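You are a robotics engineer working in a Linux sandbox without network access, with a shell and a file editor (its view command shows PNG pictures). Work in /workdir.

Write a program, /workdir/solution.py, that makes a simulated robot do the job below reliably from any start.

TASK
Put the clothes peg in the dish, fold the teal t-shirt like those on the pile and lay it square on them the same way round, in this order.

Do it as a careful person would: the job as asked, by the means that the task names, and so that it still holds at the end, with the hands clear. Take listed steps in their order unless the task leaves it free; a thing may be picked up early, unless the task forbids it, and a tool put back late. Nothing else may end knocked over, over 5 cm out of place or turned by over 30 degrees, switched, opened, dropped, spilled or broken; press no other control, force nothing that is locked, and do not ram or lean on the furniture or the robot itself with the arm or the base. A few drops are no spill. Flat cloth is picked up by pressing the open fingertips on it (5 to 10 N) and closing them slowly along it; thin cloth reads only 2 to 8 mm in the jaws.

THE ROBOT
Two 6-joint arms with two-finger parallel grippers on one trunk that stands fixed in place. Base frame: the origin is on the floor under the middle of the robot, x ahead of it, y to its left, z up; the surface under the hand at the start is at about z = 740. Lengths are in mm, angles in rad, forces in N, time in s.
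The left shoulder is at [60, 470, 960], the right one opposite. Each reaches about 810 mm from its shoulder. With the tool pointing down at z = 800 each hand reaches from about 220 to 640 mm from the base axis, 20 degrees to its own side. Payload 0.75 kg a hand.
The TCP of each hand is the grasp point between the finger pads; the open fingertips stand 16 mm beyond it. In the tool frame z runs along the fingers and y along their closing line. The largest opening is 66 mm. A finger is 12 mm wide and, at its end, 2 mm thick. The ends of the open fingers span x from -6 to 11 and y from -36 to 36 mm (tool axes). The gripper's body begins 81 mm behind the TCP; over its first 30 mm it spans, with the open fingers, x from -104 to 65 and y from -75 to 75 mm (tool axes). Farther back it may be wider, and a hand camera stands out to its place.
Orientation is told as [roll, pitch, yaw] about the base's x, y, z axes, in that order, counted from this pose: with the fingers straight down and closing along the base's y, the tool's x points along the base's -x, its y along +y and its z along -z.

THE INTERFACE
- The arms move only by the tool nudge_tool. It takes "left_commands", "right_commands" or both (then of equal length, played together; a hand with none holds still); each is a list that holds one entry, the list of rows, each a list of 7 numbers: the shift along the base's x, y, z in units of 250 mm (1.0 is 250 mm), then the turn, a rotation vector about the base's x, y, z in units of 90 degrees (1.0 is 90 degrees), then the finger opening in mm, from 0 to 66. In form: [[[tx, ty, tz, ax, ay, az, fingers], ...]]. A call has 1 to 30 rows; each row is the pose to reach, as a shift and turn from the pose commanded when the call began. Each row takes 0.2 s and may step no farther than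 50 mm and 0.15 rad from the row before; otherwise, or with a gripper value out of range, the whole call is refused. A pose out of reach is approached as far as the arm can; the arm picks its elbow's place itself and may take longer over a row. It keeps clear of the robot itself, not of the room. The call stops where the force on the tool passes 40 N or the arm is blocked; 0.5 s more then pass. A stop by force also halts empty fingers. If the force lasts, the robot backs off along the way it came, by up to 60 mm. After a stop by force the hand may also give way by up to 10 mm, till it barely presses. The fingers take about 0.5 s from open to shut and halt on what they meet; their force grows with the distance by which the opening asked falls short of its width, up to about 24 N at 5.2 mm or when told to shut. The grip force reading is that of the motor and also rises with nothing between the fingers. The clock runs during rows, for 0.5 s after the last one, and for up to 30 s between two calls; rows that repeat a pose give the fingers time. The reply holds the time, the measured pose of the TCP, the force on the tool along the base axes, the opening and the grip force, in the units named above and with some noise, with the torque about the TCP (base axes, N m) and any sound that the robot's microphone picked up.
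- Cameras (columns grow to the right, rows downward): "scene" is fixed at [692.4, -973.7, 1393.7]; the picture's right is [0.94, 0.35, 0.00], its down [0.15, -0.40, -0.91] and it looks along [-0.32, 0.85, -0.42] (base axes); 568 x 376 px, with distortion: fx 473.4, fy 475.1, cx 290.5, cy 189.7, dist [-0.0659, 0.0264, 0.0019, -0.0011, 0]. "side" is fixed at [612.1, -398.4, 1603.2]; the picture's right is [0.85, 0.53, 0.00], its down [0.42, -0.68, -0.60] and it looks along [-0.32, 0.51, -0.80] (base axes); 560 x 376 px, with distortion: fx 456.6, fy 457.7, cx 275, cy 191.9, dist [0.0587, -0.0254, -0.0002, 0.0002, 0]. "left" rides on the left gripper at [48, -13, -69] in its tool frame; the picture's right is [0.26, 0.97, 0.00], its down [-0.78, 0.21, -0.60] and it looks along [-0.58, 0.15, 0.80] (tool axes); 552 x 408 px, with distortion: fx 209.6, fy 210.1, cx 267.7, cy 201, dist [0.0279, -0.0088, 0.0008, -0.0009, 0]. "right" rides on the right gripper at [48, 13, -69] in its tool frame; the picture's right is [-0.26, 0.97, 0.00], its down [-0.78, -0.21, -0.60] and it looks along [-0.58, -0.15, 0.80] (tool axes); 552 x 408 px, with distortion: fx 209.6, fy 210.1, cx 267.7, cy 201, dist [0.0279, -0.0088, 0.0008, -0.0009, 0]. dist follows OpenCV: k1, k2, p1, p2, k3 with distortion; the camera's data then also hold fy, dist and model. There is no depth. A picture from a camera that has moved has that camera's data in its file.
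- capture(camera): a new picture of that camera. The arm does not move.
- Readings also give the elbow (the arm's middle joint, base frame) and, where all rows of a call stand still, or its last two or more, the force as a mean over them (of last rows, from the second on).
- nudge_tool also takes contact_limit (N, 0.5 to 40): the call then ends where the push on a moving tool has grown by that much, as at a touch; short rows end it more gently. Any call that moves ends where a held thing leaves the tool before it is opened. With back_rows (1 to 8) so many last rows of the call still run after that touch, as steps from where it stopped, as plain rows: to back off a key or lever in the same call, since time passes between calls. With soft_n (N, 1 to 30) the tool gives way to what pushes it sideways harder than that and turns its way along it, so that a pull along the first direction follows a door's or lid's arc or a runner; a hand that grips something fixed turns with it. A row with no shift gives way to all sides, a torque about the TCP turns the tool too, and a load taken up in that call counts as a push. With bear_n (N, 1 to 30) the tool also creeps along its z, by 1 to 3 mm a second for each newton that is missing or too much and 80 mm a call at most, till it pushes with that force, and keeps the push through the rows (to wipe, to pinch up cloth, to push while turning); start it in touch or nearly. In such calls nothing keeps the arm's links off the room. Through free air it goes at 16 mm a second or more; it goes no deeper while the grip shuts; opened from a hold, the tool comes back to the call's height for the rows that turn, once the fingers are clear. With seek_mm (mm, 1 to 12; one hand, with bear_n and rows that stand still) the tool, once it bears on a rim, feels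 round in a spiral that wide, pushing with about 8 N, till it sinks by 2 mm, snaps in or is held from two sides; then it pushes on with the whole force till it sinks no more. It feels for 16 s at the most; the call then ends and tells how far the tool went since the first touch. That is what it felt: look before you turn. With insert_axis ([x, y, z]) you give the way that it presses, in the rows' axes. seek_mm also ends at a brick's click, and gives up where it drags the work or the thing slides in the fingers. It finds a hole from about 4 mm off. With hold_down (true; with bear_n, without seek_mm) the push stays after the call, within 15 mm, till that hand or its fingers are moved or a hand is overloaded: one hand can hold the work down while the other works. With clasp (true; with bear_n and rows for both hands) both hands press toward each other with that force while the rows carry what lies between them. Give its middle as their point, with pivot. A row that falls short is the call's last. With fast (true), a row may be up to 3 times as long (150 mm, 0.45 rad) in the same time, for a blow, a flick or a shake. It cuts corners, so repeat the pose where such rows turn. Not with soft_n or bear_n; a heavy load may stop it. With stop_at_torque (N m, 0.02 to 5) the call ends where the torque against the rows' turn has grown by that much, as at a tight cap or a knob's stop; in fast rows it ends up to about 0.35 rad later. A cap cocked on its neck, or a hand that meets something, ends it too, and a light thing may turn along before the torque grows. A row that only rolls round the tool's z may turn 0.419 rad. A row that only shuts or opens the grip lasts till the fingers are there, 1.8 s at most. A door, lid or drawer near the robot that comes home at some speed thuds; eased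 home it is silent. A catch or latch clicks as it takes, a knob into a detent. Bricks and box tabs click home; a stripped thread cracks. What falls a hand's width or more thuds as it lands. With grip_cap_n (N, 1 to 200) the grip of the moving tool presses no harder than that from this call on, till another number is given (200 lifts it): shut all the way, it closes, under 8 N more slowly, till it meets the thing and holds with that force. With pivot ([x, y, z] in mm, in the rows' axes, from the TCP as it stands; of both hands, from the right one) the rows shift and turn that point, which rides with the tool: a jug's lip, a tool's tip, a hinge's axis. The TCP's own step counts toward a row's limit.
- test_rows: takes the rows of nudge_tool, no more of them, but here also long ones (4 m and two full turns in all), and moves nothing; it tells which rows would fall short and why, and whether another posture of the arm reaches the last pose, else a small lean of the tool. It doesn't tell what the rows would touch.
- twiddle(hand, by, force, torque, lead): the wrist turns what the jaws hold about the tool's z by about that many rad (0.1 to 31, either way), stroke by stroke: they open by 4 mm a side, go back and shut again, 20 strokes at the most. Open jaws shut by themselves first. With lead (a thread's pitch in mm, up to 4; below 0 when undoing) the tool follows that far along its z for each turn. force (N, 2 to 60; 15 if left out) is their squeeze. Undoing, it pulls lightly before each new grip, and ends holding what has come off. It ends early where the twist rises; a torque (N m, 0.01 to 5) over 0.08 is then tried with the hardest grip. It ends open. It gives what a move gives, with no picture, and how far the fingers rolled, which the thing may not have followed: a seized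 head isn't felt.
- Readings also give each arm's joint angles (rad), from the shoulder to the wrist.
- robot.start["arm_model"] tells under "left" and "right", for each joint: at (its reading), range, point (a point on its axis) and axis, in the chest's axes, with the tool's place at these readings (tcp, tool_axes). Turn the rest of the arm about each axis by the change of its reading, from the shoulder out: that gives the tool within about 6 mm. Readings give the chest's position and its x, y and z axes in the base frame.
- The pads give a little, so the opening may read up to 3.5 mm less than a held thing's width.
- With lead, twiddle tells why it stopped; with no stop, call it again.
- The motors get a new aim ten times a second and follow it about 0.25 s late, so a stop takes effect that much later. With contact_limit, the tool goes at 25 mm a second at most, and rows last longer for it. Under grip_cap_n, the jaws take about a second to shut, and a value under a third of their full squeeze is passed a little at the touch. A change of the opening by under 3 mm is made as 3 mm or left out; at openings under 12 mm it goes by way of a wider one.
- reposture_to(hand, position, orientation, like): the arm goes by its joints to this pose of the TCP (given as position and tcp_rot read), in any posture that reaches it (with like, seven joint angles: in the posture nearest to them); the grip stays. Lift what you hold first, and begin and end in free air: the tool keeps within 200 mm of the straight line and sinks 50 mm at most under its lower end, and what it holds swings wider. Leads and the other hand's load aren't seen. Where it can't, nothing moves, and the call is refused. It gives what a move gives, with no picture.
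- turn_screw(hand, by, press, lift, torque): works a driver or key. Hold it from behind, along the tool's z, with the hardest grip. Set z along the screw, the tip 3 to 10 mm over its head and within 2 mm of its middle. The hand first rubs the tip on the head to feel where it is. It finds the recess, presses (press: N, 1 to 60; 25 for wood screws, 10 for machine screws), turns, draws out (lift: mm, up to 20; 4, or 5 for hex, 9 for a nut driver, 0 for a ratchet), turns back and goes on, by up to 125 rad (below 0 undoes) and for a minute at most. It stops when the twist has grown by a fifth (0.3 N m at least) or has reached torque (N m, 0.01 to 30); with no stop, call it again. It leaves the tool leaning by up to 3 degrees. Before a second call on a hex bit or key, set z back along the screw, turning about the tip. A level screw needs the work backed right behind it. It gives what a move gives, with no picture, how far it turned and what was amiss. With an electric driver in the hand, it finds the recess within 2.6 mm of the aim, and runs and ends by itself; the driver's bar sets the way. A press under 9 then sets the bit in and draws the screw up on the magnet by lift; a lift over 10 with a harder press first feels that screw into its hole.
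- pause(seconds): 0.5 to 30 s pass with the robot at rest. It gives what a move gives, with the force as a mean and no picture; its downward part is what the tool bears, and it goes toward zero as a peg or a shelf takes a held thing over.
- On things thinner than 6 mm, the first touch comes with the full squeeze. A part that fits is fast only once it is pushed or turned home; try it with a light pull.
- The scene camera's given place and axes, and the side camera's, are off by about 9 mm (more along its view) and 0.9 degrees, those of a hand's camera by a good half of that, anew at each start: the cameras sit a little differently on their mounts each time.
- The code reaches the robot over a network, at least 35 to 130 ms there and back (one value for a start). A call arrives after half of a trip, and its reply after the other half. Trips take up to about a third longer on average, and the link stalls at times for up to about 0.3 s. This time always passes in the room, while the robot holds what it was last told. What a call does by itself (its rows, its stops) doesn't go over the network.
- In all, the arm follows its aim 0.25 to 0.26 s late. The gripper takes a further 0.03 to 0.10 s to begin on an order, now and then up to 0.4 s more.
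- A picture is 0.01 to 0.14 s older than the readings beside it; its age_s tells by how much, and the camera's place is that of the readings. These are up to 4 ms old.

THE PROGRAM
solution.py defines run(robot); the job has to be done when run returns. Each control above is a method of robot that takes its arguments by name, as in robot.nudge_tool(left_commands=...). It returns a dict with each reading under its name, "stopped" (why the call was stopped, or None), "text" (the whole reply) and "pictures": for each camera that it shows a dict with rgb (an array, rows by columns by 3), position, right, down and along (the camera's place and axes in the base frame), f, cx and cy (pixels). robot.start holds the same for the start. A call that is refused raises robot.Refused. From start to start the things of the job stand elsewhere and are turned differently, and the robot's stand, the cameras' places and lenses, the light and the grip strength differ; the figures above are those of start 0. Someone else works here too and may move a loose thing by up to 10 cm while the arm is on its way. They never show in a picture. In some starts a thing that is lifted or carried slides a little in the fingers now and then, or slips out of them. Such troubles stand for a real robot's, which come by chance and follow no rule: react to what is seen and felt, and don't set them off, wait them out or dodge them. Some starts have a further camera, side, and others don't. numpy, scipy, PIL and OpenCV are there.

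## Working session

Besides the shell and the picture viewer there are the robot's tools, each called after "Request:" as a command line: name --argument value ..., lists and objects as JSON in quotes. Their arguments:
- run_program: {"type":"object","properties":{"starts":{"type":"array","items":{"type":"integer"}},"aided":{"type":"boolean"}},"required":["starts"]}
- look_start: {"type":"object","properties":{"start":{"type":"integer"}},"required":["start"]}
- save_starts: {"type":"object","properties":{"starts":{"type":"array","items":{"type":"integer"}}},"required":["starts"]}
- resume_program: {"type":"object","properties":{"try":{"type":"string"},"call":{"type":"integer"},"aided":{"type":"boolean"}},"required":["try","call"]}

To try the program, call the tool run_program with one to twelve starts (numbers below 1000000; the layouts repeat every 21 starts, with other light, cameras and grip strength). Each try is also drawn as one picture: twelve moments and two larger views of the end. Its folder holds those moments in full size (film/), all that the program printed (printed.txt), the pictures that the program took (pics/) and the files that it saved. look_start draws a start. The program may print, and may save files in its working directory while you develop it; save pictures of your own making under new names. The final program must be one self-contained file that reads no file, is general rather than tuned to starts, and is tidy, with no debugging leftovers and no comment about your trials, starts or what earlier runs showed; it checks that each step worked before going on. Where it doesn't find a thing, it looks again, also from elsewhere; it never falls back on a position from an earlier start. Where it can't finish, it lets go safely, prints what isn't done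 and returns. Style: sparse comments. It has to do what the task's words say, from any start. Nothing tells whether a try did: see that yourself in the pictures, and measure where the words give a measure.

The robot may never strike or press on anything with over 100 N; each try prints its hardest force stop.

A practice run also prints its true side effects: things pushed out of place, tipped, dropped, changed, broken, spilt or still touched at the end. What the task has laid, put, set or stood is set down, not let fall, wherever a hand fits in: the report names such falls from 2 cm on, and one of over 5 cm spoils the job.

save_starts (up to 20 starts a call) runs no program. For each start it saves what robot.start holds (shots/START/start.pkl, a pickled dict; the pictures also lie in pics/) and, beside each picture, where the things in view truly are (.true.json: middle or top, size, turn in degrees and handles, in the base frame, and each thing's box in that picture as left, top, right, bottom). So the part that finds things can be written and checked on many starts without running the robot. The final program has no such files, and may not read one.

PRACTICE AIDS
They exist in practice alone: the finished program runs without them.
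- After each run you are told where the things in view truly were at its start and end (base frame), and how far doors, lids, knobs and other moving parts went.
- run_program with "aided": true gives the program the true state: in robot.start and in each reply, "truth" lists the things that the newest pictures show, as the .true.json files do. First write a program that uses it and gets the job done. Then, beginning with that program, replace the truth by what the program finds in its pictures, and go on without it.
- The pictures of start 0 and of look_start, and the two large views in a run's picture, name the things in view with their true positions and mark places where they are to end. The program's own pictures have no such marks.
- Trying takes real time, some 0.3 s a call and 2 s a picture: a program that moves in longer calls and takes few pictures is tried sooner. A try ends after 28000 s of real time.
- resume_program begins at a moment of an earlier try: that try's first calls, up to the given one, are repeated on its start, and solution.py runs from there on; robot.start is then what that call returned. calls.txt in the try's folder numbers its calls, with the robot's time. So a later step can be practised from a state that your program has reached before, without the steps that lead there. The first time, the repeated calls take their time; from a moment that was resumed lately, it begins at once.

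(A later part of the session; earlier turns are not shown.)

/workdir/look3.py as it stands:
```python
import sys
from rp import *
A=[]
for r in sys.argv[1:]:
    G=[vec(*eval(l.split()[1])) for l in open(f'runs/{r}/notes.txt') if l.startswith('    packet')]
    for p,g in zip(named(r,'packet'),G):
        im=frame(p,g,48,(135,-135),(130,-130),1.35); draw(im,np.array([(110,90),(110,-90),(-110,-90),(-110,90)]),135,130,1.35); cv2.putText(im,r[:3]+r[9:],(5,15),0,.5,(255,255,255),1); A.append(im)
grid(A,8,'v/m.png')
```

Request:
run_program --starts '[230,251,220,187,185,212]' --aided true

```text
start 230: the program ran to its end; ended at 265 s after 156 calls; force stops 0; side effects: none; picture: runs/042_start230/film.png
truly, at the start (base frame, mm): clothes peg middle [230.0, -182.0, 748.0], turned 89.0 degrees; class dish top [545.0, 460.0, 745.0], turned -90.0 degrees; teal t-shirt middle [468.0, 90.0, 742.0], its own corners (two of the hem, then the upper outer ends) [[237.0, 256.0, 742.0], [237.0, -77.0, 742.0], [583.0, -163.0, 743.0], [583.0, 342.0, 743.0]], the middle of its top edge [671.0, 90.0, 742.0], 100% lying open; folded teal t-shirt middle [359.0, 443.0, 771.0], turned -92.0 degrees; folded teal t-shirt middle [357.0, 444.0, 750.0], turned -95.0 degrees; dish middle [545.0, 460.0, 755.0], turned -90.0 degrees; napkin middle [440.0, -330.0, 755.0], its own corners [[436.0, -238.0, 741.0], [396.0, -324.0, 741.0], [434.0, -487.0, 741.0], [569.0, -301.0, 741.0]], 31% lying open; flavour card middle [255.0, -410.0, 773.0], turned -90.0 degrees
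truly, at the end (base frame, mm): clothes peg middle [544.0, 463.0, 753.0], turned 90.0 degrees; class dish top [544.0, 460.0, 745.0], turned -90.0 degrees; teal t-shirt middle [362.0, 448.0, 798.0], its own corners (two of the hem, then the upper outer ends) [[430.0, 455.0, 787.0], [432.0, 408.0, 787.0], [431.0, 447.0, 785.0], [406.0, 385.0, 805.0]], the middle of its top edge [486.0, 441.0, 783.0], 28% lying open; flavour card middle [255.0, -410.0, 773.0], turned -90.0 degrees; napkin middle [440.0, -330.0, 755.0], its own corners [[436.0, -238.0, 741.0], [396.0, -324.0, 741.0], [434.0, -487.0, 741.0], [569.0, -301.0, 741.0]], 31% lying open; iced petit four middle [277.0, -530.0, 764.0], turned -96.0 degrees; folded teal t-shirt middle [378.0, 442.0, 771.0], turned -95.0 degrees; iced petit four middle [277.0, -607.0, 763.0], turned -92.0 degrees; folded teal t-shirt middle [375.0, 434.0, 750.0], turned -95.0 degrees; dish middle [544.0, 460.0, 755.0], turned -90.0 degrees; sample plate middle [277.0, -645.0, 743.0], turned -90.0 degrees; iced petit four middle [277.0, -684.0, 763.0], turned -86.0 degrees; door lever middle [39.0, 672.0, 1021.0], turned to -0.0 degrees (shut 0.0, open 40.0)
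truly, parts that move: door lever turns from 0 (shut) to 40 (open) degrees: -0 at the start, -0 to -0 on the way, -0 at the end

start 251: the program ran to its end; ended at 224 s after 137 calls; force stops 0; side effects: none; picture: runs/042_start251/film.png
truly, at the start (base frame, mm): clothes peg middle [230.0, -182.0, 748.0], turned 89.0 degrees; class dish top [545.0, 460.0, 745.0], turned -90.0 degrees; teal t-shirt middle [468.0, 90.0, 742.0], its own corners (two of the hem, then the upper outer ends) [[237.0, 257.0, 742.0], [237.0, -76.0, 742.0], [583.0, -162.0, 743.0], [583.0, 342.0, 743.0]], the middle of its top edge [671.0, 90.0, 742.0], 100% lying open; folded teal t-shirt middle [359.0, 443.0, 771.0], turned -92.0 degrees; folded teal t-shirt middle [357.0, 444.0, 750.0], turned -95.0 degrees; dish middle [545.0, 460.0, 755.0], turned -90.0 degrees; napkin middle [440.0, -330.0, 755.0], its own corners [[436.0, -238.0, 741.0], [396.0, -324.0, 741.0], [435.0, -487.0, 741.0], [569.0, -301.0, 741.0]], 31% lying open; flavour card middle [255.0, -410.0, 773.0], turned -90.0 degrees
truly, at the end (base frame, mm): clothes peg middle [538.0, 460.0, 753.0], turned 90.0 degrees; class dish top [541.0, 460.0, 745.0], turned -90.0 degrees; teal t-shirt middle [356.0, 461.0, 797.0], its own corners (two of the hem, then the upper outer ends) [[443.0, 494.0, 792.0], [443.0, 467.0, 789.0], [417.0, 455.0, 791.0], [396.0, 395.0, 792.0]], the middle of its top edge [469.0, 454.0, 783.0], 26% lying open; flavour card middle [255.0, -410.0, 773.0], turned -90.0 degrees; napkin middle [440.0, -330.0, 755.0], its own corners [[436.0, -238.0, 741.0], [396.0, -324.0, 741.0], [435.0, -487.0, 741.0], [569.0, -301.0, 741.0]], 31% lying open; iced petit four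 middle [277.0, -530.0, 764.0], turned -96.0 degrees; folded teal t-shirt middle [368.0, 445.0, 771.0], turned -93.0 degrees; iced petit four middle [277.0, -607.0, 763.0], turned -92.0 degrees; folded teal t-shirt middle [367.0, 438.0, 750.0], turned -93.0 degrees; dish middle [541.0, 460.0, 755.0], turned -90.0 degrees; sample plate middle [277.0, -645.0, 743.0], turned -90.0 degrees; door lever middle [39.0, 672.0, 1021.0], turned to -0.0 degrees (shut 0.0, open 40.0); iced petit four middle [277.0, -684.0, 763.0], turned -86.0 degrees
truly, parts that move: door lever turns from 0 (shut) to 40 (open) degrees: -0 at the start, -0 to -0 on the way, -0 at the end

start 220: the program ran to its end; ended at 248 s after 153 calls; force stops 0; side effects: none; picture: runs/042_start220/film.png
truly, at the start (base frame, mm): clothes peg middle [294.0, -223.0, 748.0], turned -11.0 degrees; class dish top [545.0, 460.0, 745.0], turned -90.0 degrees; teal t-shirt middle [468.0, 90.0, 742.0], its own corners (two of the hem, then the upper outer ends) [[237.0, 257.0, 742.0], [237.0, -76.0, 742.0], [583.0, -162.0, 743.0], [583.0, 342.0, 743.0]], the middle of its top edge [671.0, 90.0, 742.0], 100% lying open; folded teal t-shirt middle [348.0, 486.0, 771.0], turned -89.0 degrees; dish middle [545.0, 460.0, 755.0], turned -90.0 degrees; folded teal t-shirt middle [346.0, 490.0, 750.0], turned -91.0 degrees; napkin middle [440.0, -330.0, 755.0], its own corners [[436.0, -238.0, 741.0], [396.0, -324.0, 741.0], [435.0, -487.0, 741.0], [569.0, -301.0, 741.0]], 31% lying open; flavour card middle [255.0, -410.0, 773.0], turned -90.0 degrees
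truly, at the end (base frame, mm): clothes peg middle [530.0, 458.0, 753.0], turned -88.0 degrees; class dish top [537.0, 461.0, 745.0], turned -87.0 degrees; teal t-shirt middle [334.0, 495.0, 796.0], its own corners (two of the hem, then the upper outer ends) [[407.0, 525.0, 787.0], [429.0, 469.0, 786.0], [371.0, 538.0, 792.0], [416.0, 483.0, 789.0]], the middle of its top edge [453.0, 483.0, 786.0], 29% lying open; flavour card middle [255.0, -410.0, 773.0], turned -90.0 degrees; napkin middle [440.0, -330.0, 755.0], its own corners [[436.0, -238.0, 741.0], [396.0, -324.0, 741.0], [435.0, -487.0, 741.0], [569.0, -301.0, 741.0]], 31% lying open; iced petit four middle [277.0, -530.0, 764.0], turned -96.0 degrees; folded teal t-shirt middle [346.0, 490.0, 771.0], turned -91.0 degrees; folded teal t-shirt middle [351.0, 484.0, 750.0], turned -91.0 degrees; iced petit four middle [277.0, -607.0, 763.0], turned -92.0 degrees; door lever middle [39.0, 672.0, 1021.0], turned to -0.0 degrees (shut 0.0, open 40.0); dish middle [537.0, 461.0, 755.0], turned -87.0 degrees; sample plate middle [277.0, -645.0, 743.0], turned -90.0 degrees; iced petit four middle [277.0, -684.0, 763.0], turned -86.0 degrees
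truly, parts that move: door lever turns from 0 (shut) to 40 (open) degrees: -0 at the start, -0 to -0 on the way, -0 at the end

start 187: the program ran to its end; ended at 265 s after 154 calls; force stops 0; side effects: none; picture: runs/042_start187/film.png
truly, at the start (base frame, mm): clothes peg middle [297.0, -236.0, 748.0], turned -107.0 degrees; class dish top [545.0, 460.0, 745.0], turned -90.0 degrees; teal t-shirt middle [468.0, 90.0, 742.0], its own corners (two of the hem, then the upper outer ends) [[237.0, 256.0, 742.0], [237.0, -77.0, 742.0], [583.0, -163.0, 743.0], [583.0, 342.0, 743.0]], the middle of its top edge [671.0, 90.0, 742.0], 100% lying open; folded teal t-shirt middle [361.0, 459.0, 771.0], turned -90.0 degrees; folded teal t-shirt middle [360.0, 461.0, 750.0], turned -92.0 degrees; dish middle [545.0, 460.0, 755.0], turned -90.0 degrees; napkin middle [440.0, -330.0, 755.0], its own corners [[436.0, -238.0, 741.0], [396.0, -324.0, 741.0], [434.0, -487.0, 741.0], [569.0, -301.0, 741.0]], 31% lying open; flavour card middle [255.0, -410.0, 773.0], turned -90.0 degrees
truly, at the end (base frame, mm): clothes peg middle [547.0, 454.0, 753.0], turned -90.0 degrees; class dish top [547.0, 460.0, 745.0], turned -89.0 degrees; teal t-shirt middle [350.0, 460.0, 795.0], its own corners (two of the hem, then the upper outer ends) [[432.0, 506.0, 786.0], [418.0, 440.0, 787.0], [422.0, 482.0, 789.0], [409.0, 406.0, 801.0]], the middle of its top edge [470.0, 459.0, 783.0], 29% lying open; flavour card middle [255.0, -410.0, 773.0], turned -90.0 degrees; napkin middle [440.0, -330.0, 755.0], its own corners [[436.0, -238.0, 741.0], [396.0, -324.0, 741.0], [434.0, -487.0, 741.0], [569.0, -301.0, 741.0]], 31% lying open; iced petit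 four middle [277.0, -530.0, 764.0], turned -96.0 degrees; folded teal t-shirt middle [370.0, 461.0, 771.0], turned -92.0 degrees; folded teal t-shirt middle [369.0, 453.0, 750.0], turned -93.0 degrees; iced petit four middle [277.0, -607.0, 763.0], turned -92.0 degrees; dish middle [547.0, 460.0, 755.0], turned -89.0 degrees; door lever middle [39.0, 672.0, 1021.0], turned to -0.0 degrees (shut 0.0, open 40.0); sample plate middle [277.0, -645.0, 743.0], turned -90.0 degrees; iced petit four middle [277.0, -684.0, 763.0], turned -86.0 degrees
truly, parts that move: door lever turns from 0 (shut) to 40 (open) degrees: -0 at the start, -0 to -0 on the way, -0 at the end

start 185: the program ran to its end; ended at 257 s after 149 calls; force stops 0; side effects: none; picture: runs/042_start185/film.png
truly, at the start (base frame, mm): clothes peg middle [385.0, -154.0, 748.0], turned -93.0 degrees; class dish top [545.0, 460.0, 745.0], turned -90.0 degrees; teal t-shirt middle [468.0, 90.0, 742.0], its own corners (two of the hem, then the upper outer ends) [[237.0, 256.0, 742.0], [237.0, -77.0, 742.0], [583.0, -163.0, 743.0], [583.0, 342.0, 743.0]], the middle of its top edge [671.0, 90.0, 742.0], 100% lying open; folded teal t-shirt middle [351.0, 416.0, 771.0], turned -89.0 degrees; folded teal t-shirt middle [349.0, 420.0, 750.0], turned -92.0 degrees; dish middle [545.0, 460.0, 755.0], turned -90.0 degrees; napkin middle [440.0, -330.0, 755.0], its own corners [[436.0, -238.0, 741.0], [396.0, -324.0, 741.0], [434.0, -487.0, 741.0], [569.0, -301.0, 741.0]], 31% lying open; flavour card middle [255.0, -410.0, 773.0], turned -90.0 degrees
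truly, at the end (base frame, mm): clothes peg middle [536.0, 453.0, 753.0], turned -87.0 degrees; class dish top [543.0, 460.0, 745.0], turned -88.0 degrees; teal t-shirt middle [323.0, 414.0, 794.0], its own corners (two of the hem, then the upper outer ends) [[398.0, 465.0, 788.0], [401.0, 370.0, 785.0], [389.0, 451.0, 791.0], [400.0, 401.0, 790.0]], the middle of its top edge [442.0, 423.0, 783.0], 31% lying open; flavour card middle [255.0, -410.0, 773.0], turned -90.0 degrees; napkin middle [440.0, -330.0, 755.0], its own corners [[436.0, -238.0, 741.0], [396.0, -324.0, 741.0], [434.0, -487.0, 741.0], [569.0, -301.0, 741.0]], 31% lying open; iced petit four middle [277.0, -530.0, 764.0], turned -96.0 degrees; folded teal t-shirt middle [336.0, 414.0, 771.0], turned -86.0 degrees; folded teal t-shirt middle [342.0, 407.0, 750.0], turned -89.0 degrees; iced petit four middle [277.0, -607.0, 763.0], turned -92.0 degrees; dish middle [543.0, 460.0, 755.0], turned -88.0 degrees; sample plate middle [277.0, -645.0, 743.0], turned -90.0 degrees; door lever middle [39.0, 672.0, 1021.0], turned to -0.0 degrees (shut 0.0, open 40.0); iced petit four middle [277.0, -684.0, 763.0], turned -86.0 degrees
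truly, parts that move: door lever turns from 0 (shut) to 40 (open) degrees: -0 at the start, -0 to -0 on the way, -0 at the end

start 212: the program ran to its end; ended at 241 s after 134 calls; force stops 0; side effects: none; picture: runs/042_start212/film.png
truly, at the start (base frame, mm): clothes peg middle [289.0, -187.0, 748.0], turned 62.0 degrees; class dish top [545.0, 560.0, 745.0], turned -90.0 degrees; teal t-shirt middle [468.0, 190.0, 742.0], its own corners (two of the hem, then the upper outer ends) [[237.0, 356.0, 742.0], [237.0, 23.0, 742.0], [583.0, -63.0, 743.0], [583.0, 442.0, 743.0]], the middle of its top edge [671.0, 190.0, 742.0], 100% lying open; folded teal t-shirt middle [354.0, 548.0, 771.0], turned -87.0 degrees; napkin middle [440.0, -230.0, 755.0], its own corners [[436.0, -138.0, 741.0], [396.0, -224.0, 741.0], [434.0, -387.0, 741.0], [569.0, -201.0, 741.0]], 31% lying open; folded teal t-shirt middle [354.0, 553.0, 750.0], turned -90.0 degrees; flavour card middle [255.0, -310.0, 773.0], turned -90.0 degrees; dish middle [545.0, 560.0, 755.0], turned -90.0 degrees
truly, at the end (base frame, mm): clothes peg middle [548.0, 561.0, 753.0], turned 89.0 degrees; class dish top [548.0, 560.0, 745.0], turned -90.0 degrees; teal t-shirt middle [333.0, 547.0, 796.0], its own corners (two of the hem, then the upper outer ends) [[412.0, 598.0, 788.0], [422.0, 535.0, 792.0], [388.0, 587.0, 793.0], [395.0, 501.0, 807.0]], the middle of its top edge [446.0, 567.0, 783.0], 28% lying open; flavour card middle [255.0, -310.0, 773.0], turned -90.0 degrees; iced petit four middle [277.0, -430.0, 764.0], turned -96.0 degrees; napkin middle [440.0, -230.0, 755.0], its own corners [[437.0, -140.0, 741.0], [396.0, -224.0, 741.0], [434.0, -387.0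, 741.0], [569.0, -201.0, 741.0]], 32% lying open; iced petit four middle [277.0, -507.0, 763.0], turned -92.0 degrees; folded teal t-shirt middle [348.0, 543.0, 771.0], turned -85.0 degrees; sample plate middle [277.0, -545.0, 743.0], turned -90.0 degrees; folded teal t-shirt middle [353.0, 542.0, 750.0], turned -85.0 degrees; iced petit four middle [277.0, -584.0, 763.0], turned -86.0 degrees; dish middle [548.0, 560.0, 755.0], turned -90.0 degrees; door lever middle [39.0, 772.0, 1021.0], turned to -0.0 degrees (shut 0.0, open 40.0); iced petit four middle [277.0, -661.0, 763.0], turned -87.0 degrees
truly, parts that move: door lever turns from 0 (shut) to 40 (open) degrees: -0 at the start, -0 to -0 on the way, -0 at the end
```

```bash
cd /workdir; for r in runs/042_*; do echo == $r $(cat $r/printed.txt); grep -E "^ +(test|high|edges|K end)" $r/notes.txt | cut -c1-100 | tr -s ' ' | tr '\n' ';'; echo; echo -n "  push z: "; grep -E "^\[[0-9]+\] (push_pile|skim)" $r/notes.txt | sed -E 's/.*\|l [-0-9]+,[-0-9]+,([0-9]+).*/\1/' | awk '$1<770{printf "%d ",$1-740}'; echo; done; python3 look3.py $(ls runs | grep ^042)
```

```text
== runs/042_start185
 high left:4.6 right:2.4 left:-2.6 right:-3.8; edges [[nan,87,84,80,nan],[83,89,92,92,96]]; K end [[-113,-81],[85,-105],[92,107],[-110,89]] [-13,0.91] 0.31;
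  push z: 22 8 8 8 8 8 9 9 20 2 5 9 11 12 14 9 6 
== runs/042_start187
 high left:11 right:1.28 left:4.2 right:-5.0; edges [[86,83,80,82,nan],[89,88,89,86,88]]; K end [[77,-103],[90,98],[-117,79],[-119,-80]] [-20,-1.70] 0.29;
  push z: 16 18 12 6 6 4 5 7 7 9 9 10 11 18 8 2 6 9 8 8 10 
== runs/042_start212
 high left:-1.16 right:0.44 left:-0.55 right:1.03; edges [[99,95,88,85,nan],[78,85,92,93,97]]; K end [[-105,-82],[95,-86],[95,101],[-115,81]] [-15,5.3] 0.28;
  push z: 20 8 7 7 7 7 7 7 8 8 8 19 3 6 9 11 12 13 14 11 7 7 9 
== runs/042_start220
 high left:1.62 right:4.0 left:0.72 right:-2.0; edges [[105,97,91,87,nan],[70,76,81,86,92]]; K end [[98,-92],[90,110],[-107,87],[-104,-84]] [-12,4.8] 0.29;
  push z: 27 11 11 9 3 2 3 6 6 6 6 6 24 4 6 7 8 9 11 11 8 5 6 
== runs/042_start230
 test 0.00 left hand would fall short: row 1, 2 (row 1: the arm would meet the robot's body; shor; test 0.10 left hand would fall short: row 2 (row 2: the arm would meet the robot's body; short b; test 0.20 left hand would fall short: row 2 (row 2: the arm would meet the robot's body; short b; test 0.30 left hand would fall short: row 2 (row 2: the arm would meet the robot's body; short b; test 0.40 left hand would fall short: row 2 (row 2: the arm would meet the robot's body; short b; test 0.50 left hand would fall short: row 2 (row 2: joint 2 at its end (1 is at the shoulder); s; high left:12 right:-1.17 left:3.9 right:-1.45; edges [[nan,89,87,86,nan],[83,87,94,95,99]]; K end [[82,-95],[112,85],[-101,96],[-119,-66]] [-16,4.6] 0.28;
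  push z: 17 19 12 6 5 4 5 6 8 9 15 20 10 4 8 8 9 9 10 
== runs/042_start251
 test 0.00 right hand would fall short: row 2 (row 2: the arm would meet the robot's body; short ; test 0.10 right hand would fall short: row 2 (row 2: the arm would meet the robot's body; short ; test 0.20 every row is in reach; high left:9.4 right:-8.1 left:3.8 right:-1.70; edges [[104,94,87,86,nan],[74,80,84,88,92]]; K end [[86,-83],[96,97],[-111,88],[-101,-70]] [-13,15] 0.26;
  push z: 15 17 12 6 4 4 6 6 9 8 11 13 19 9 4 8 10 10 11 
```

View /workdir/v/m.png

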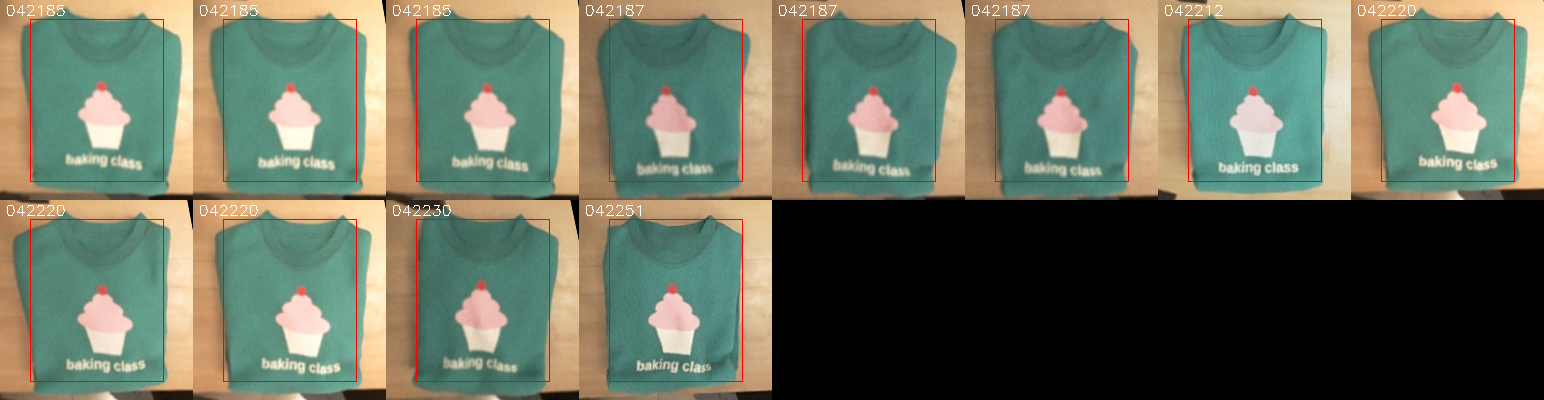

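```bash
cd /workdir && ls && wc -l c_*.py && cat build.py && ls runs | tail -20
```

```text
__pycache__
base.py
build.py
c_arm.py
c_arm_v18.bak
c_arm_v21.bak
c_arm_v38.bak
c_geo.py
c_job.py
c_job_v16.bak
c_job_v18.bak
c_job_v21.bak
c_job_v26.bak
c_job_v29.bak
c_job_v34.bak
c_job_v38.bak
c_vis.py
c_vis2.py
c_vis2_v26.bak
c_vis2_v34.bak
crop.py
dev.py
exp10.py
exp11.py
exp12.py
exp13.py
exp14.py
exp7.py
exp8.py
exp9.py
final_v38.py
geo.py
gt.py
lib.py
lint.py
look1.py
look2.py
look3.py
look4.py
look5.py
map.npy
mk.py
mont.py
pegs.pkl
pegs2.pkl
per.py
pg.py
pg10.py
pg11.py
pg12.py
pg13.py
pg14.py
pg15.py
pg2.py
pg3.py
pg4.py
pg5.py
pg6.py
pg7.py
pg8.py
pg9.py
pgs.sh
pics
psh.sh
rp.py
runs
shots
solution.py
st1.py
st10.py
st2.py
st3.py
st4.py
st5.py
st6.py
st7.py
st8.py
st9.py
start0
sum.sh
t1.py
t10.py
t11.py
t12.py
t2.py
t3.py
t4.py
t5.py
t6.py
t7.py
t8.py
t9.py
tv.py
v
vis.py
x1.py
  292 c_arm.py
   67 c_geo.py
  587 c_job.py
  256 c_vis.py
  126 c_vis2.py
 1328 total
import sys,re
src=''.join(open(f).read() for f in ('c_geo.py','c_vis.py','c_vis2.py','c_arm.py','c_job.py'))
if len(sys.argv)>1:
    src=''.join(l for l in src.splitlines(True) if not l.rstrip().endswith('# dev'))
    assert 'dev.' not in src
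else:
    src=src.replace('import cv2\n','import sys; sys.path.insert(0,"/workdir"); import dev  # dev\nimport cv2\n',1)
open('solution.py','w').write(src); compile(src,'s','exec'); print(len(src.splitlines()),'lines')
038_start210
038_start212
038_start214
038_start216
038_start217
038_start218
038_start220
038_start221
038_start222
038_start230
039_start230
040_start216
040_start220
041_start230
042_start185
042_start187
042_start212
042_start220
042_start230
042_start251
```

```bash
cd /workdir && cat c_job.py
```

```text
# --------------------------------------------------------------------- job

SHOULDER_AT = vec(612, 178, 0.3)  # where both hands reach the shirt's left side
STRIP_AT = vec(438, 28, 0.2)
FOLD = 204.0  # from the hem to the cross fold
SLANT = 2.5
HALF = 89.0  # half the folded width
PUFF = 14.0  # the strip's height
CREEP = 5.0  # the top shirt's drift as the pile slides back
NEAREST = 332.0  # keeps the pile off the robot's stand
YAWS = np.arange(-0.5, 0.51, 0.1)


def fixed_pictures(robot):
    pics = []
    for camera in ("scene", "side"):
        if camera == "scene" or "side" in robot.start["pictures"]:
            pics.append(Picture(robot.capture(camera=camera)["pictures"][camera]))
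            dev.N[0] += 1  # dev
    return pics


def across(hand, pose, lean):
    """Tool axes for a hand that reaches in from its own side of a thing."""
    return tool(pose[2] - SIDE[hand] * PI / 2, lean)


class Job:
    def __init__(self, robot):
        self.robot, self.arms = robot, Arms(robot)
        self.peg = self.dish = self.shirt = self.strip = self.pile = None
        self.room = self.grip = self.emblem = self.pile_emblem = self.home = self.bare = None
        self.stacked, self.tilt = False, 0.0

    def survey(self):
        arms = self.arms
        pics = [arms.picture(p, name) if name in HANDS else Picture(p)
                for name, p in self.robot.start["pictures"].items()]
        self.peg = find_peg(next(p for p in pics if p.hand == "right"), vec(380, -150), 260)
        for spot in (vec(380, 420), vec(450, 120), vec(560, 420), None):
            self.shirt = search(pics, "teal", SHIRT, 2, YAWS)
            self.pile = None if self.shirt is None else search(pics, "teal", PILE, 25, YAWS, [(self.shirt, SHIRT)])
            self.dish = search(pics, "dish", DISH, 20, np.arange(0, PI, 0.2))
            dev.note("survey", self.shirt, self.pile, self.dish, self.peg)  # dev
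            if self.pile is not None and self.dish is not None:
                return
            if spot is not None:
                arms.park("right")
                pics.append(arms.overview("left", at(spot, 0), 0, 0, 380))
        raise Trouble("the shirt, the pile or the dish is not to be seen")

    # ---- the peg

    def locate_peg(self, near):
        """Looks near a point first, then all over the table."""
        spots = [vec(330, -170), vec(480, -220), vec(340, 100), vec(560, 80), vec(360, 330), vec(560, 400)]
        for spot in ([] if near is None else [near]) + spots:
            hand = "left" if spot[1] > -40 else "right"
            self.arms.park(other(hand))
            pic = self.arms.overview(hand, at(spot, 0), 0, 0, 350)
            peg = find_peg(pic, spot, 260)
            if peg is not None:
                return peg

    def sight_peg(self, hand, peg, trust):
        """Looks closely where the peg should be; gives its pose, or None, and whether it lies down in the dish."""
        arms, R, found = self.arms, self.peg_grip(hand, peg), None
        arms.park(other(hand))
        arms.rise(hand, 90)
        ahead = heading(yaw_of(R))
        for back, height in ((30, 95), (75, 120), (-10, 140)):
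            # A leaning camera sees less of the near end, so it stands farther back.
            arms.go(hand, (at(peg, height) - (back + 70 * max(R[:, 2] @ ahead, 0)) * ahead, R, OPEN))
            pic = arms.look(hand)
            seen = find_peg(pic, peg, 130, trust)
            dev.note("peg", hand, peg, seen, pic.score, getattr(pic, "odds", None), dev.true_peg())  # dev
            if seen is not None:
                self.room = room_beside(pic, seen)
                if not self.near_dish(seen):
                    return seen, False
                if not pic.sample(pic.free & ~pic.dish, patch(seen, vec(-56, 0, 56), vec(0), 12)).any():
                    return seen, True
                found = seen
        return found, False

    def near_dish(self, peg):
        return (np.abs(local(self.dish, peg)) < (70, 35)).all()

    def peg_grip(self, hand, peg):
        ahead = 0.0 if hand == "right" else bearing(hand, at(peg, 0))
        return level_grip(hand, peg, ahead + wrap(peg[2] - ahead, PI))

    def awkwardness(self, hand, peg):
        try:
            return abs(heading(peg[2]) @ self.peg_grip(hand, peg)[:, 1])
        except Trouble:
            return np.inf

    def pick_peg(self, hand, peg):
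        """Gives the height at which the fingertips met the table under it, or None."""
        arms, R = self.arms, self.peg_grip(hand, peg)
        width = np.clip(2 * self.room - 28, 32, 52 if peg[0] > 250 else 38)
        self.tilt = arms.tilt_needed(hand, peg, R, width)
        R = turn(0, self.tilt, 0) @ R
        arms.go(hand, (at(peg, 75), R, width), (at(peg, 55), R, width), step=25)
        arms.press({hand: 0}, 5, contact_limit=16)
        floor = arms.tip(hand)[2] - TABLE
        arms.shift({hand: (0, 0, 5)})
        arms.go(hand, *[(None, None, g) for g in (*np.arange(width - 8, 4, -8), 4, 4)])
        self.grip = local((*arms.tip(hand)[:2], yaw_of(R)), peg)[0], PI * (np.cos(peg[2] - yaw_of(R)) < 0)
        if arms.gap(hand) > 8 and arms.shift({hand: (0, 0, 45)}) and arms.gap(hand) > 8:
            return np.clip(floor, -8, 4)
        arms.shift({hand: (0, 0, 0)}, width)

    def under_hand(self, hand):
        """The pose of the peg as the hand took it."""
        (ahead, flip), yaw = self.grip, yaw_of(self.arms.axes(hand))
        return vec(*(self.arms.tip(hand) + ahead * heading(yaw))[:2], yaw + flip)

    def set_peg(self, hand, height):
        arms = self.arms
        arms.press({hand: height}, 5, contact_limit=16)
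        arms.go(hand, (None, None, 20), (None, None, 27), (None, None, 27))
        # The arm draws back a little as it starts to rise.
        out = arms.aim(hand) + 6 * heading(bearing(hand, arms.aim(hand)))
        arms.go(hand, (at(out, 22), None, None), (at(out, 90), None, None), step=30)

    def relay_peg(self, hand, floor):
        """Sets the peg down where the left hand, which alone reaches the dish, can take it squarely."""
        spot, R = place(self.shirt, 70, -232), self.arms.axes(hand)
        spot[0] = max(spot[0], 285)
        R = turn(0, 0, wrap(bearing("left", spot) - yaw_of(R), PI)) @ R
        if self.arms.go(hand, (at(spot, 35), R, None), step=30):
            self.set_peg(hand, floor)

    def see_dish(self):
        """Finds the dish from beside it, where the held peg does not hide it."""
        for height in (150, 150, 260, 150, 260, 150):
            dish = vec(*self.dish[:2], wrap(self.dish[2] + PI / 2, PI) - PI / 2)
            if not self.arms.go("left", (place(dish, 0, 85, height), tool(dish[2]), None), step=35):
                return None
            pics = [self.arms.look("left")]
            rough = search(pics, "dish", DISH, 20, np.arange(-PI, 0, 0.1))
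            seen = None if rough is None else fit(pics[0], "dish", DISH, [5, 30], rough, 15)
            dev.note("dish", dish, rough, seen)  # dev
            if rough is None:
                rough = search(pics + fixed_pictures(self.robot), "dish", DISH, 20, np.arange(-PI, 0, 0.1))
            self.dish = next(d for d in (seen, rough, dish) if d is not None)
            if seen is not None and height < 200 and np.linalg.norm(seen[:2] - dish[:2]) < 35:
                return seen
        raise Trouble("the dish is not to be seen")

    def deliver_peg(self, floor):
        arms, R = self.arms, self.arms.axes("left")
        way = at(self.dish, 0) - at(arms.tip("left"), 0)
        short = at(self.dish, 70) - unit(way) * min(np.linalg.norm(way), 170)
        if arms.go("left", (short, None, None), step=35) and self.see_dish() is not None:
            R = turn(0, 0, self.dish[2] - yaw_of(R)) @ R
            spot = place(self.dish, -self.grip[0], 0)
            if arms.go("left", (at(spot, 100), R, None), (at(spot, 42), R, None), step=25):
                self.set_peg("left", floor + 5)

    def put_peg_in_dish(self):
        peg = self.locate_peg(None) if self.peg is None else self.peg
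        for attempt in range(16):
            if peg is None:
                raise Trouble("the peg is nowhere to be seen")
            hand = "left" if self.awkwardness("left", peg) <= max(0.2, self.awkwardness("right", peg)) else "right"
            seen, home = self.sight_peg(hand, peg, 3 if attempt else 0)
            if home:
                return
            if seen is None:
                seen = self.locate_peg(peg)
                # Glare in the dish can hide a peg that was let go there and lies nowhere else.
                if seen is None and self.near_dish(peg):
                    return
                peg = seen
                continue
            stayed = np.linalg.norm(seen[:2] - peg[:2]) < 35 and abs(wrap(seen[2] - peg[2])) < 0.4
            peg = seen
            floor = self.pick_peg(hand, peg) if stayed and self.awkwardness(hand, peg) <= 1 else None
            if floor is None:
                continue
            if hand == "right" or self.tilt:
                self.relay_peg(hand, floor)
            else:
                self.deliver_peg(floor)
            self.set_down()
            peg = self.under_hand(hand)
        raise Trouble("the peg would not go into the dish")

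    # ---- the shirt

    def see(self, name, outline, heights, guess, beside, *view):
        """Looks down on the shirt or the pile, again if it isn't where it was; gives the picture and its pose."""
        self.arms.park("right")
        for attempt in range(4):
            pic = self.arms.overview("left", place(guess, *outline.mean(0), heights[-1]) + (15 * attempt, 0, 0), *view)
            pics = [pic] + (fixed_pictures(self.robot) if attempt else [])
            rough = search(pics, "teal", outline, np.mean(heights), YAWS, [beside] if beside else [])
            seen = None if rough is None else fit(pic, "teal", outline, heights, rough)
            dev.note(name, guess, rough, seen)  # dev
            if seen is not None and np.linalg.norm(seen[:2] - guess[:2]) < 45:
                return pic, seen
            guess = next(pose for pose in (seen, rough, guess) if pose is not None)
        raise Trouble(f"the {name} is not to be seen")

    def take_cloth(self, plans, height=3.0, thickness=2.6, width=48.0):
        """Each plan looks and gives (point, axes), or None. A hand that holds too few layers tries again."""
        arms, held, grips = self.arms, {}, {}
        for attempt in range(4):
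            grips = {h: grips.get(h) or plan(attempt) for h, plan in plans.items() if h not in held}
            if None in grips.values():
                if not held and attempt == 0:
                    return None
                continue
            touched = arms.pinch(grips, height, width)
            held.update({h: p for h, p in touched.items() if arms.gap(h) > (thickness if attempt < 2 else 1.5)})
            missed = [h for h in grips if h not in held]
            dev.note("pinched", held, missed, [arms.gap(h) for h in HANDS])  # dev
            if not missed:
                return held
            grips = {h: grips[h] for h in missed if arms.holds(h)}
            arms.move({h: [(at(p, height + 13), None, None)] for h, p in touched.items()}, 20)
            arms.smooth(missed, height, width)
        raise Trouble("the cloth could not be pinched up")

    def shirt_plan(self, hand, u, v):
        def plan(attempt):
            p = place(self.shirt, u, v)
            R = level_grip(hand, p, self.shirt[2])
            for height in (105, 150):
                self.arms.rise(hand, 80)
                self.arms.go(hand, (at(p, height) - 15 * heading(self.shirt[2]), R, OPEN))
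                seen = fit(self.arms.look(hand), "teal", SHIRT, [3], self.shirt, 25, (p, 90 + height))
                dev.note("shirt at", hand, p, seen if seen is None else (place(seen, u, v), seen[2]))  # dev
                if seen is not None:
                    return place(seen, u, v), level_grip(hand, place(seen, u, v), self.shirt[2])
            return (p, R) if attempt else None
        return plan

    def take_shirt(self):
        """Slides the shirt to where both hands reach its left side and holds it by shoulder and hem."""
        arms = self.arms
        for _ in range(3):
            pic, self.shirt = self.see("shirt", SHIRT, [3], self.shirt, (self.pile, PILE), PI / 2, -0.25, 380)
            self.emblem = Emblem(pic, self.shirt, (170, 370), 4)
            held = self.take_cloth({"left": self.shirt_plan("left", 400, HALF),
                                    "right": self.shirt_plan("right", 60, -120)})
            if held:
                break
        else:
            raise Trouble("the shirt's edges are not to be seen")
        swing = SHOULDER_AT[2] - self.shirt[2]
        slide = at(SHOULDER_AT, 0) - held["left"]
        arms.move({h: [(at(held["left"] + f * slide + turn(0, 0, f * swing) @ (held[h] - held["left"]) * 0.98, 14),
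                        turn(0, 0, f * swing) @ arms.axes(h), None) for f in (0, 0.5, 1)] for h in HANDS}, 30)
        arms.let_go(["right"])
        self.shirt = vec(*place(SHOULDER_AT, -400, -HALF)[:2], SHOULDER_AT[2])
        plans = {"right": self.shirt_plan("right", 32, HALF)}
        if not arms.holds("left"):
            arms.let_go(["left"])
            plans["left"] = self.shirt_plan("left", 400, HALF)
        if not self.take_cloth(plans):
            raise Trouble("the shirt's hem is not to be seen")

    def check_hold(self):
        if self.arms.last["stopped"] or not all(map(self.arms.holds, HANDS)):
            raise Trouble("the shirt slipped from the fingers or the arms were stopped")

    def lay_strip(self):
        """Hangs the shirt from its left fold line and lays it to and fro, so that both sides end underneath."""
        arms = self.arms
        span = np.clip(np.linalg.norm((arms.tip("left") - arms.tip("right"))[:2]), 355, 380)
        high = {h: 0.0 for h in HANDS}
        dev.note("span", span)  # dev

        def lay(*points, step):
            arms.move({h: [(place(STRIP_AT, SIDE[h] * span / 2, v, z + 0.05 * min(z, 170) * (h == "left") - high[h]),
                            tool(STRIP_AT[2]), None) for v, z in points] for h in HANDS}, step)
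            self.check_hold()

        lay((70, 80), (70, 250), (72, 366), step=35)
        lay((72, 330), (-62, 210), step=25)
        # The height at the turn sets the width, and the soft joints stray from their aim.
        high.update({h: np.clip(arms.tip(h)[2] - TABLE - arms.floor[h] - 208, -15, 15) for h in HANDS})
        dev.note("high", high, arms.floor)  # dev
        lay((-102, 174), step=25)
        lay((-68, 164), (9, 69), (68, 14), step=25)
        arms.let_go(HANDS)

    def see_strip(self):
        """Finds the strip by its print; tells whether it is about as wide as the pile wherever that shows."""
        self.arms.park("right")
        self.strip, widths = None, []
        for shift in (0, -50, 50):
            pic = self.arms.overview("left", place(STRIP_AT, 0, shift), PI / 2, -0.25, 410, 0.26)
            guess = vec(*place(STRIP_AT, -216, 0)[:2], STRIP_AT[2])
            seen = self.emblem.locate(pic, guess, at(STRIP_AT, 0), PUFF, 60 if shift else 30)
            dev.note("strip", guess, seen, pic.score)  # dev
            if seen is not None:
                edges = [[edge_of(pic, seen, u, side) for side in (1, -1)] for u in (40, 130, 216, 300, 380)]
                self.strip, widths = seen, [sum(pair) for pair in edges if None not in pair]
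                dev.note("edges", np.array(edges, float).T)  # dev
            if len(widths) > 1:
                break
        if self.strip is None:
            raise Trouble("the shirt's print is not to be seen")
        dev.snap(self.robot, "strip")  # dev
        return not widths or (np.median(widths) > 155 and max(widths) < 218)

    def fold_sides(self):
        def again(hand, u):
            p = place(self.strip, u, HALF - 8)
            return lambda attempt: (p, level_grip(hand, p, self.strip[2]))

        self.take_shirt()
        for attempt in range(3):
            if attempt:
                self.take_cloth({"left": again("left", 400), "right": again("right", 32)}, 7)
            self.lay_strip()
            if self.see_strip():
                return
        raise Trouble("the shirt's sides would not stay tucked under")

    # ---- the pile

    def see_pile(self):
        beside = None if self.stacked else (self.strip, STRIP)
        heights = [8, 54 if self.stacked else 30]
        pic, self.pile = self.see("pile", PILE, heights, self.pile, beside, 1.45, -0.25, 390, 0.27)
        return pic

    def skim(self, floor, ahead):
        """Keeps the pushing fingertips just above the table; gives the height to aim at."""
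        arms = self.arms

        def high():
            return arms.tip("left")[2] - TABLE - floor - 4.5

        if high() > 4:
            arms.go("left", (at(arms.tip("left") - 12 * ahead, arms.aim("left")[2] - TABLE), None, None))
        for _ in range(3):
            if high() > 4 and arms.last["left_ft_force"][2] < 8:
                arms.shift({"left": (0, 0, -high() - 1)})
        return arms.aim("left")[2] - TABLE + 3 * (high() < -2 or high() < 1 and arms.last["left_ft_force"][2] > 6)

    def push_pile(self, goal, looked_again):
        """Slides the pile sideways with both open fingers against its lowest shirt."""
        arms, start = self.arms, self.pile
        side = np.sign(start[1] - goal[1])

        def facing(yaw, lean):
            return tool(yaw - side * PI / 2, lean)

        # On the left, the hand first leans in to keep clear of the wall.
        arms.rise("left", 150)
        arms.go("left", (place(start, 0, side * 30, 190), facing(start[2], -0.2 * side), OPEN),
                (place(start, 0, side * 95, 150), None, None), (place(start, 0, side * 112, 100), None, None))
        pic = arms.look("left")
        seen = None if self.stacked else self.pile_emblem.locate(pic, start, at(start, 0), PILE_HEIGHT, 25)
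        start = start if seen is None else vec(*seen[:2], start[2])
        edge = edge_of(pic, start, 0, side, 6)
        dev.note("edge", self.pile, seen, edge)  # dev
        found = edge is not None and 60 < edge < 125 and (self.stacked or seen is not None)
        if not (found or looked_again):
            return
        if self.home is None:
            self.home = start
        behind = place(start, 0, side * (119 if edge is None else np.clip(edge, 75, 115) + 30))
        arms.go("left", (at(behind, 70), None, None), (at(behind, 16), None, None), step=25)
        arms.press({"left": 0}, 4)
        floor = np.clip(arms.tip("left")[2] - TABLE, -8, 4)

        # The pile moves straight away from the line of the two fingers.
        yaw = np.clip(1.4 * side * (goal[0] - start[0]) / max(abs(goal[1] - start[1]), 150), -0.12, 0.12)
        way = place((*goal[:2], yaw), 0, side * 100) - behind
        length = np.linalg.norm(way)
        arms.go("left", (at(behind + 16 * unit(way), floor + 5), facing(yaw, 0.15), None), step=16)
        for far in np.linspace(0, length, int(length / 40) + 2)[1:]:
            height = self.skim(floor, unit(way))
            if not arms.go("left", (at(behind + far * unit(way), height), None, None), step=16, contact_limit=22):
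                break
        tip = at(arms.tip("left"), 0)
        arms.go("left", (at(tip - 30 * unit(way), 25), None, None), (at(tip - 30 * unit(way), 150), None, None))
        self.pile = vec(*(tip + 100 * unit(way))[:2], yaw)
        dev.corners(self, "pushed")  # dev

    def move_pile(self, goal, within):
        """Pushes the pile till it is seen at its goal; gives that picture."""
        for attempt in range(5):
            self.push_pile(goal, attempt > 0)
            pic = self.see_pile()
            if -35 < self.pile[1] - goal[1] < within and abs(self.pile[2]) < 0.3:
                return pic
        raise Trouble("the pile would not slide into place")

    def sight_landing(self):
        """The pile's pose as the two hands see it from where they are to let go, or None."""
        arms, seen = self.arms, []
        for hand, side in SIDE.items():
            arms.rise(hand, 150)
            arms.go(hand, (place(self.pile, -70, side * 90, PILE_HEIGHT + 80), across(hand, self.pile, 0.4), OPEN))
            pic = arms.look(hand)
            seen.append(self.pile_emblem.locate(pic, self.pile, place(self.pile, -90, side * 70), PILE_HEIGHT, 25))
            dev.note("landing", hand, self.pile, seen[-1], pic.score)  # dev
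            arms.go(hand, (place(self.strip, FOLD, side * 180, 150), across(hand, self.strip, 0.4), OPEN))
        seen = [pose for pose in seen if pose is not None]
        return np.mean(seen, 0) if seen else None

    def bring_pile(self):
        """The right hand cannot reach the pile, so the left one slides it up to the strip."""
        pic = self.see_pile()
        self.pile_emblem = Emblem(pic, self.pile, (-104, 60), PILE_HEIGHT)
        x = max(self.pile[0], NEAREST)
        y = next(y for y in range(150, 900, 2) if local(self.strip, (x + 100, y - 94))[1] > 116)
        for _ in range(3):
            pic = self.move_pile(vec(x, y), 20)
            self.bare = self.pile, extent(pic, self.pile, 30)
            dev.note("bare", self.bare)  # dev
            landing = self.sight_landing()
            if landing is not None:
                return landing
            self.see_pile()
        raise Trouble("the pile's print is not to be seen")

    def take_middle(self):
        """Pinches both edges of the strip's middle; gives the points and how far each lies off the fold line."""
        arms, views = self.arms, {}

        def middle_plan(hand):
            def plan(attempt):
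                side, R, edge = SIDE[hand], across(hand, self.strip, 0.4), None
                views.pop(hand, None)
                for v, height in ((95, 68), (115, 120)):
                    arms.rise(hand, 80)
                    arms.go(hand, (place(self.strip, FOLD, side * v, height), R, OPEN))
                    pic = arms.look(hand)
                    seen = self.emblem.locate(pic, self.strip, place(self.strip, FOLD, side * 70), PUFF)
                    if seen is not None:
                        views[hand], edge = seen, edge_of(pic, seen, FOLD, side)
                    dev.note("middle", hand, seen, pic.score, edge)  # dev
                    if edge is not None:
                        break
                # Where the pile hides the edge, the print alone tells where it runs.
                if hand in views:
                    return place(views[hand], FOLD - side * SLANT, side * ((edge or HALF) - 26 - 3 * attempt)), R
            return plan

        for _ in range(3):
            held = self.take_cloth({h: middle_plan(h) for h in HANDS}, 7, 4.25, 60)
            if held:
                return held, {h: local(views[h], held[h])[0] - FOLD + SIDE[h] * SLANT for h in HANDS}
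            self.see_strip()
        raise Trouble("the strip's edges are not to be seen")

    def draw_over_pile(self, landing, held, along):
        """Lifts the strip by its middle and draws both halves over the pile's far edge."""
        arms, half = self.arms, np.linalg.norm(held["left"] - held["right"]) / 2
        dev.note("off", along, half)  # dev
        self.fold = held, along, half, landing  # dev
        dev.save(self, "pinched")  # dev

        # The hanging halves swing left, so the way over the pile is turned a little to the right.
        track = landing - (0, 0, 0.02)

        # Hands that lean inward keep the tucked sides from springing open.
        def lean(h, ease=0.0):
            return 1.1 - 0.1 * SIDE[h] - 0.6 * ease

        def over(h, u, z, ease=0.0):
            return place(track, u + along[h], SIDE[h] * half, z), across(h, track, lean(h, ease)), None

        arms.move({h: [(at(held[h], 90), None, None), (at(held[h], 180), across(h, self.strip, lean(h)), None),
                       (at(held[h], 260), None, None), (at((held[h] + over(h, 175, 0)[0]) / 2, 260), None, None),
                       over(h, 175, 255)] for h in HANDS}, 40)
        self.check_hold()
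        way = [(160, 240), (145, 221), (110, 202), (65, 177), (20, 148), (-24, 118, 0.25), (-61, 91, 0.6),
               (-92, 66, 1), (-95, 60, 1)]
        arms.follow({h: [over(h, *w) for w in way] for h in HANDS})
        self.check_hold()
        arms.let_go(HANDS)
        self.stacked = True
        arms.move({h: [(place(track, 0, SIDE[h] * 200, 200), None, OPEN)] for h in HANDS})

    def inspect(self):
        """The picture, how far the collar lies left of the pile's middle, and the overhang as in extent."""
        pose, bare = self.bare
        self.pile = pose
        pic = self.see_pile()
        top = self.emblem.locate(pic, vec(*place(pose, -330, 0)[:2], pose[2]), at(pose, 0), 62, 25)
        dev.note("packet", pose, None if top is None else (local(pose, place(top, 330, 0)), top[2] - pose[2]), pic.score, extent(pic, pose, 45) - bare, self.pile)  # dev
        if top is None:
            raise Trouble("the shirt does not lie collar up on the pile")
        ends = extent(pic, pose, 45)
        # The fold stands higher than the other edges.
        ends[0, 0] = extent(pic, pose, 75)[0, 0]
        return pic, local(pose, place(top, 415, 0))[1] + CREEP, (ends - bare) * [[-1], [1]]

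    def stroke(self, way):
        """Presses on the collar half and turns it about the fold; the fingertips go that far to the left."""
        arms, pose = self.arms, self.bare[0]

        def spot(v, height):
            turned = (*place(pose, -100, 0)[:2], pose[2] + v / 150)
            return place(turned, 150, np.sign(way) * 35, height), tool(turned[2] + PI / 2), OPEN

        v = -way / 2
        arms.go("left", spot(v, 130), spot(v, 80))
        arms.press({"left": 50}, 6)
        height, goal = arms.aim("left")[2] - TABLE, local(pose, arms.tip("left"))[1] + way
        for _ in range(3):
            v += goal - local(pose, arms.tip("left"))[1]
            if not arms.go("left", spot(v, height), step=6):
                break
        arms.shift({"left": (0, 0, 70)})

    def pat(self, pic, side):
        """Pushes in the cloth that overhangs the pile most on one side."""
        arms, pose = self.arms, self.bare[0]
        us, vs = cloth_around(pic, pose, 45).T
        u, R = np.clip(us[side * vs > (side * vs).max() - 5].mean(), -80, 70), tool(pose[2] - side * PI / 2)
        arms.go("left", *[(place(pose, u, side * v, z), R, 28) for v, z in ((145, 150), (150, 40))])
        arms.follow({"left": [(place(pose, u, side * v, 30), None, None) for v in (140, 98)]}, 15)
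        arms.go("left", *[(place(pose, u, side * v, z), None, None) for v, z in ((125, 35), (130, 150))])

    def square_up(self):
        pic, off, out = self.inspect()
        dev.corners(self, "laid")  # dev
        dev.save(self, "laid")  # dev
        way = -np.sign(off)
        for _ in range(2):
            if -way * off > 16:
                self.stroke(way * min(abs(off), 28))
                pic, off, out = self.inspect()
                dev.corners(self, "patted")  # dev
        for side, row in ((-1, 0), (-1, 0), (1, 1)):
            if out[row, 1] > 13:
                self.pat(pic, side)
                pic, off, out = self.inspect()
                dev.corners(self, "patted")  # dev
        if out.max() > 30 or abs(off) > 30:
            raise Trouble("the shirt does not lie square on the pile")

    def fold_onto_pile(self):
        self.draw_over_pile(self.bring_pile(), *self.take_middle())
        self.square_up()

    def set_down(self):
        """Lowers and lets go whatever a step that failed has left in the hands."""
        arms, hands = self.arms, list(filter(self.arms.holds, HANDS))
        if hands:
            arms.move({h: [(at(arms.aim(h), 5), None, None)] for h in hands}, 20, contact_limit=18)
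            arms.let_go(hands)

    def return_pile(self):
        if self.home is not None:
            self.arms.park("right")
            self.move_pile(vec(max(self.home[0], NEAREST), self.home[1]), 35)

    def clear_hands(self):
        for hand in HANDS:
            self.arms.park(hand)


def done(what, step):
    try:
        step()
    except Exception as trouble:
        import traceback; dev.note(traceback.format_exc())  # dev
        print(f"Not done: {what} ({trouble}).")
        return False
    return True


def run(robot):
    job = Job(robot)
    steps = [("finding the things", job.survey), ("putting the peg in the dish", job.put_peg_in_dish),
             ("folding the shirt", job.fold_sides), ("laying it on the pile", job.fold_onto_pile)]
    while steps and done(", ".join(what for what, _ in steps), steps[0][1]):
        steps.pop(0)
    done("letting go", job.set_down)
    done("sliding the pile back", job.return_pile)
    done("clearing the hands", job.clear_hands)
    dev.corners(job, "end")  # dev
```

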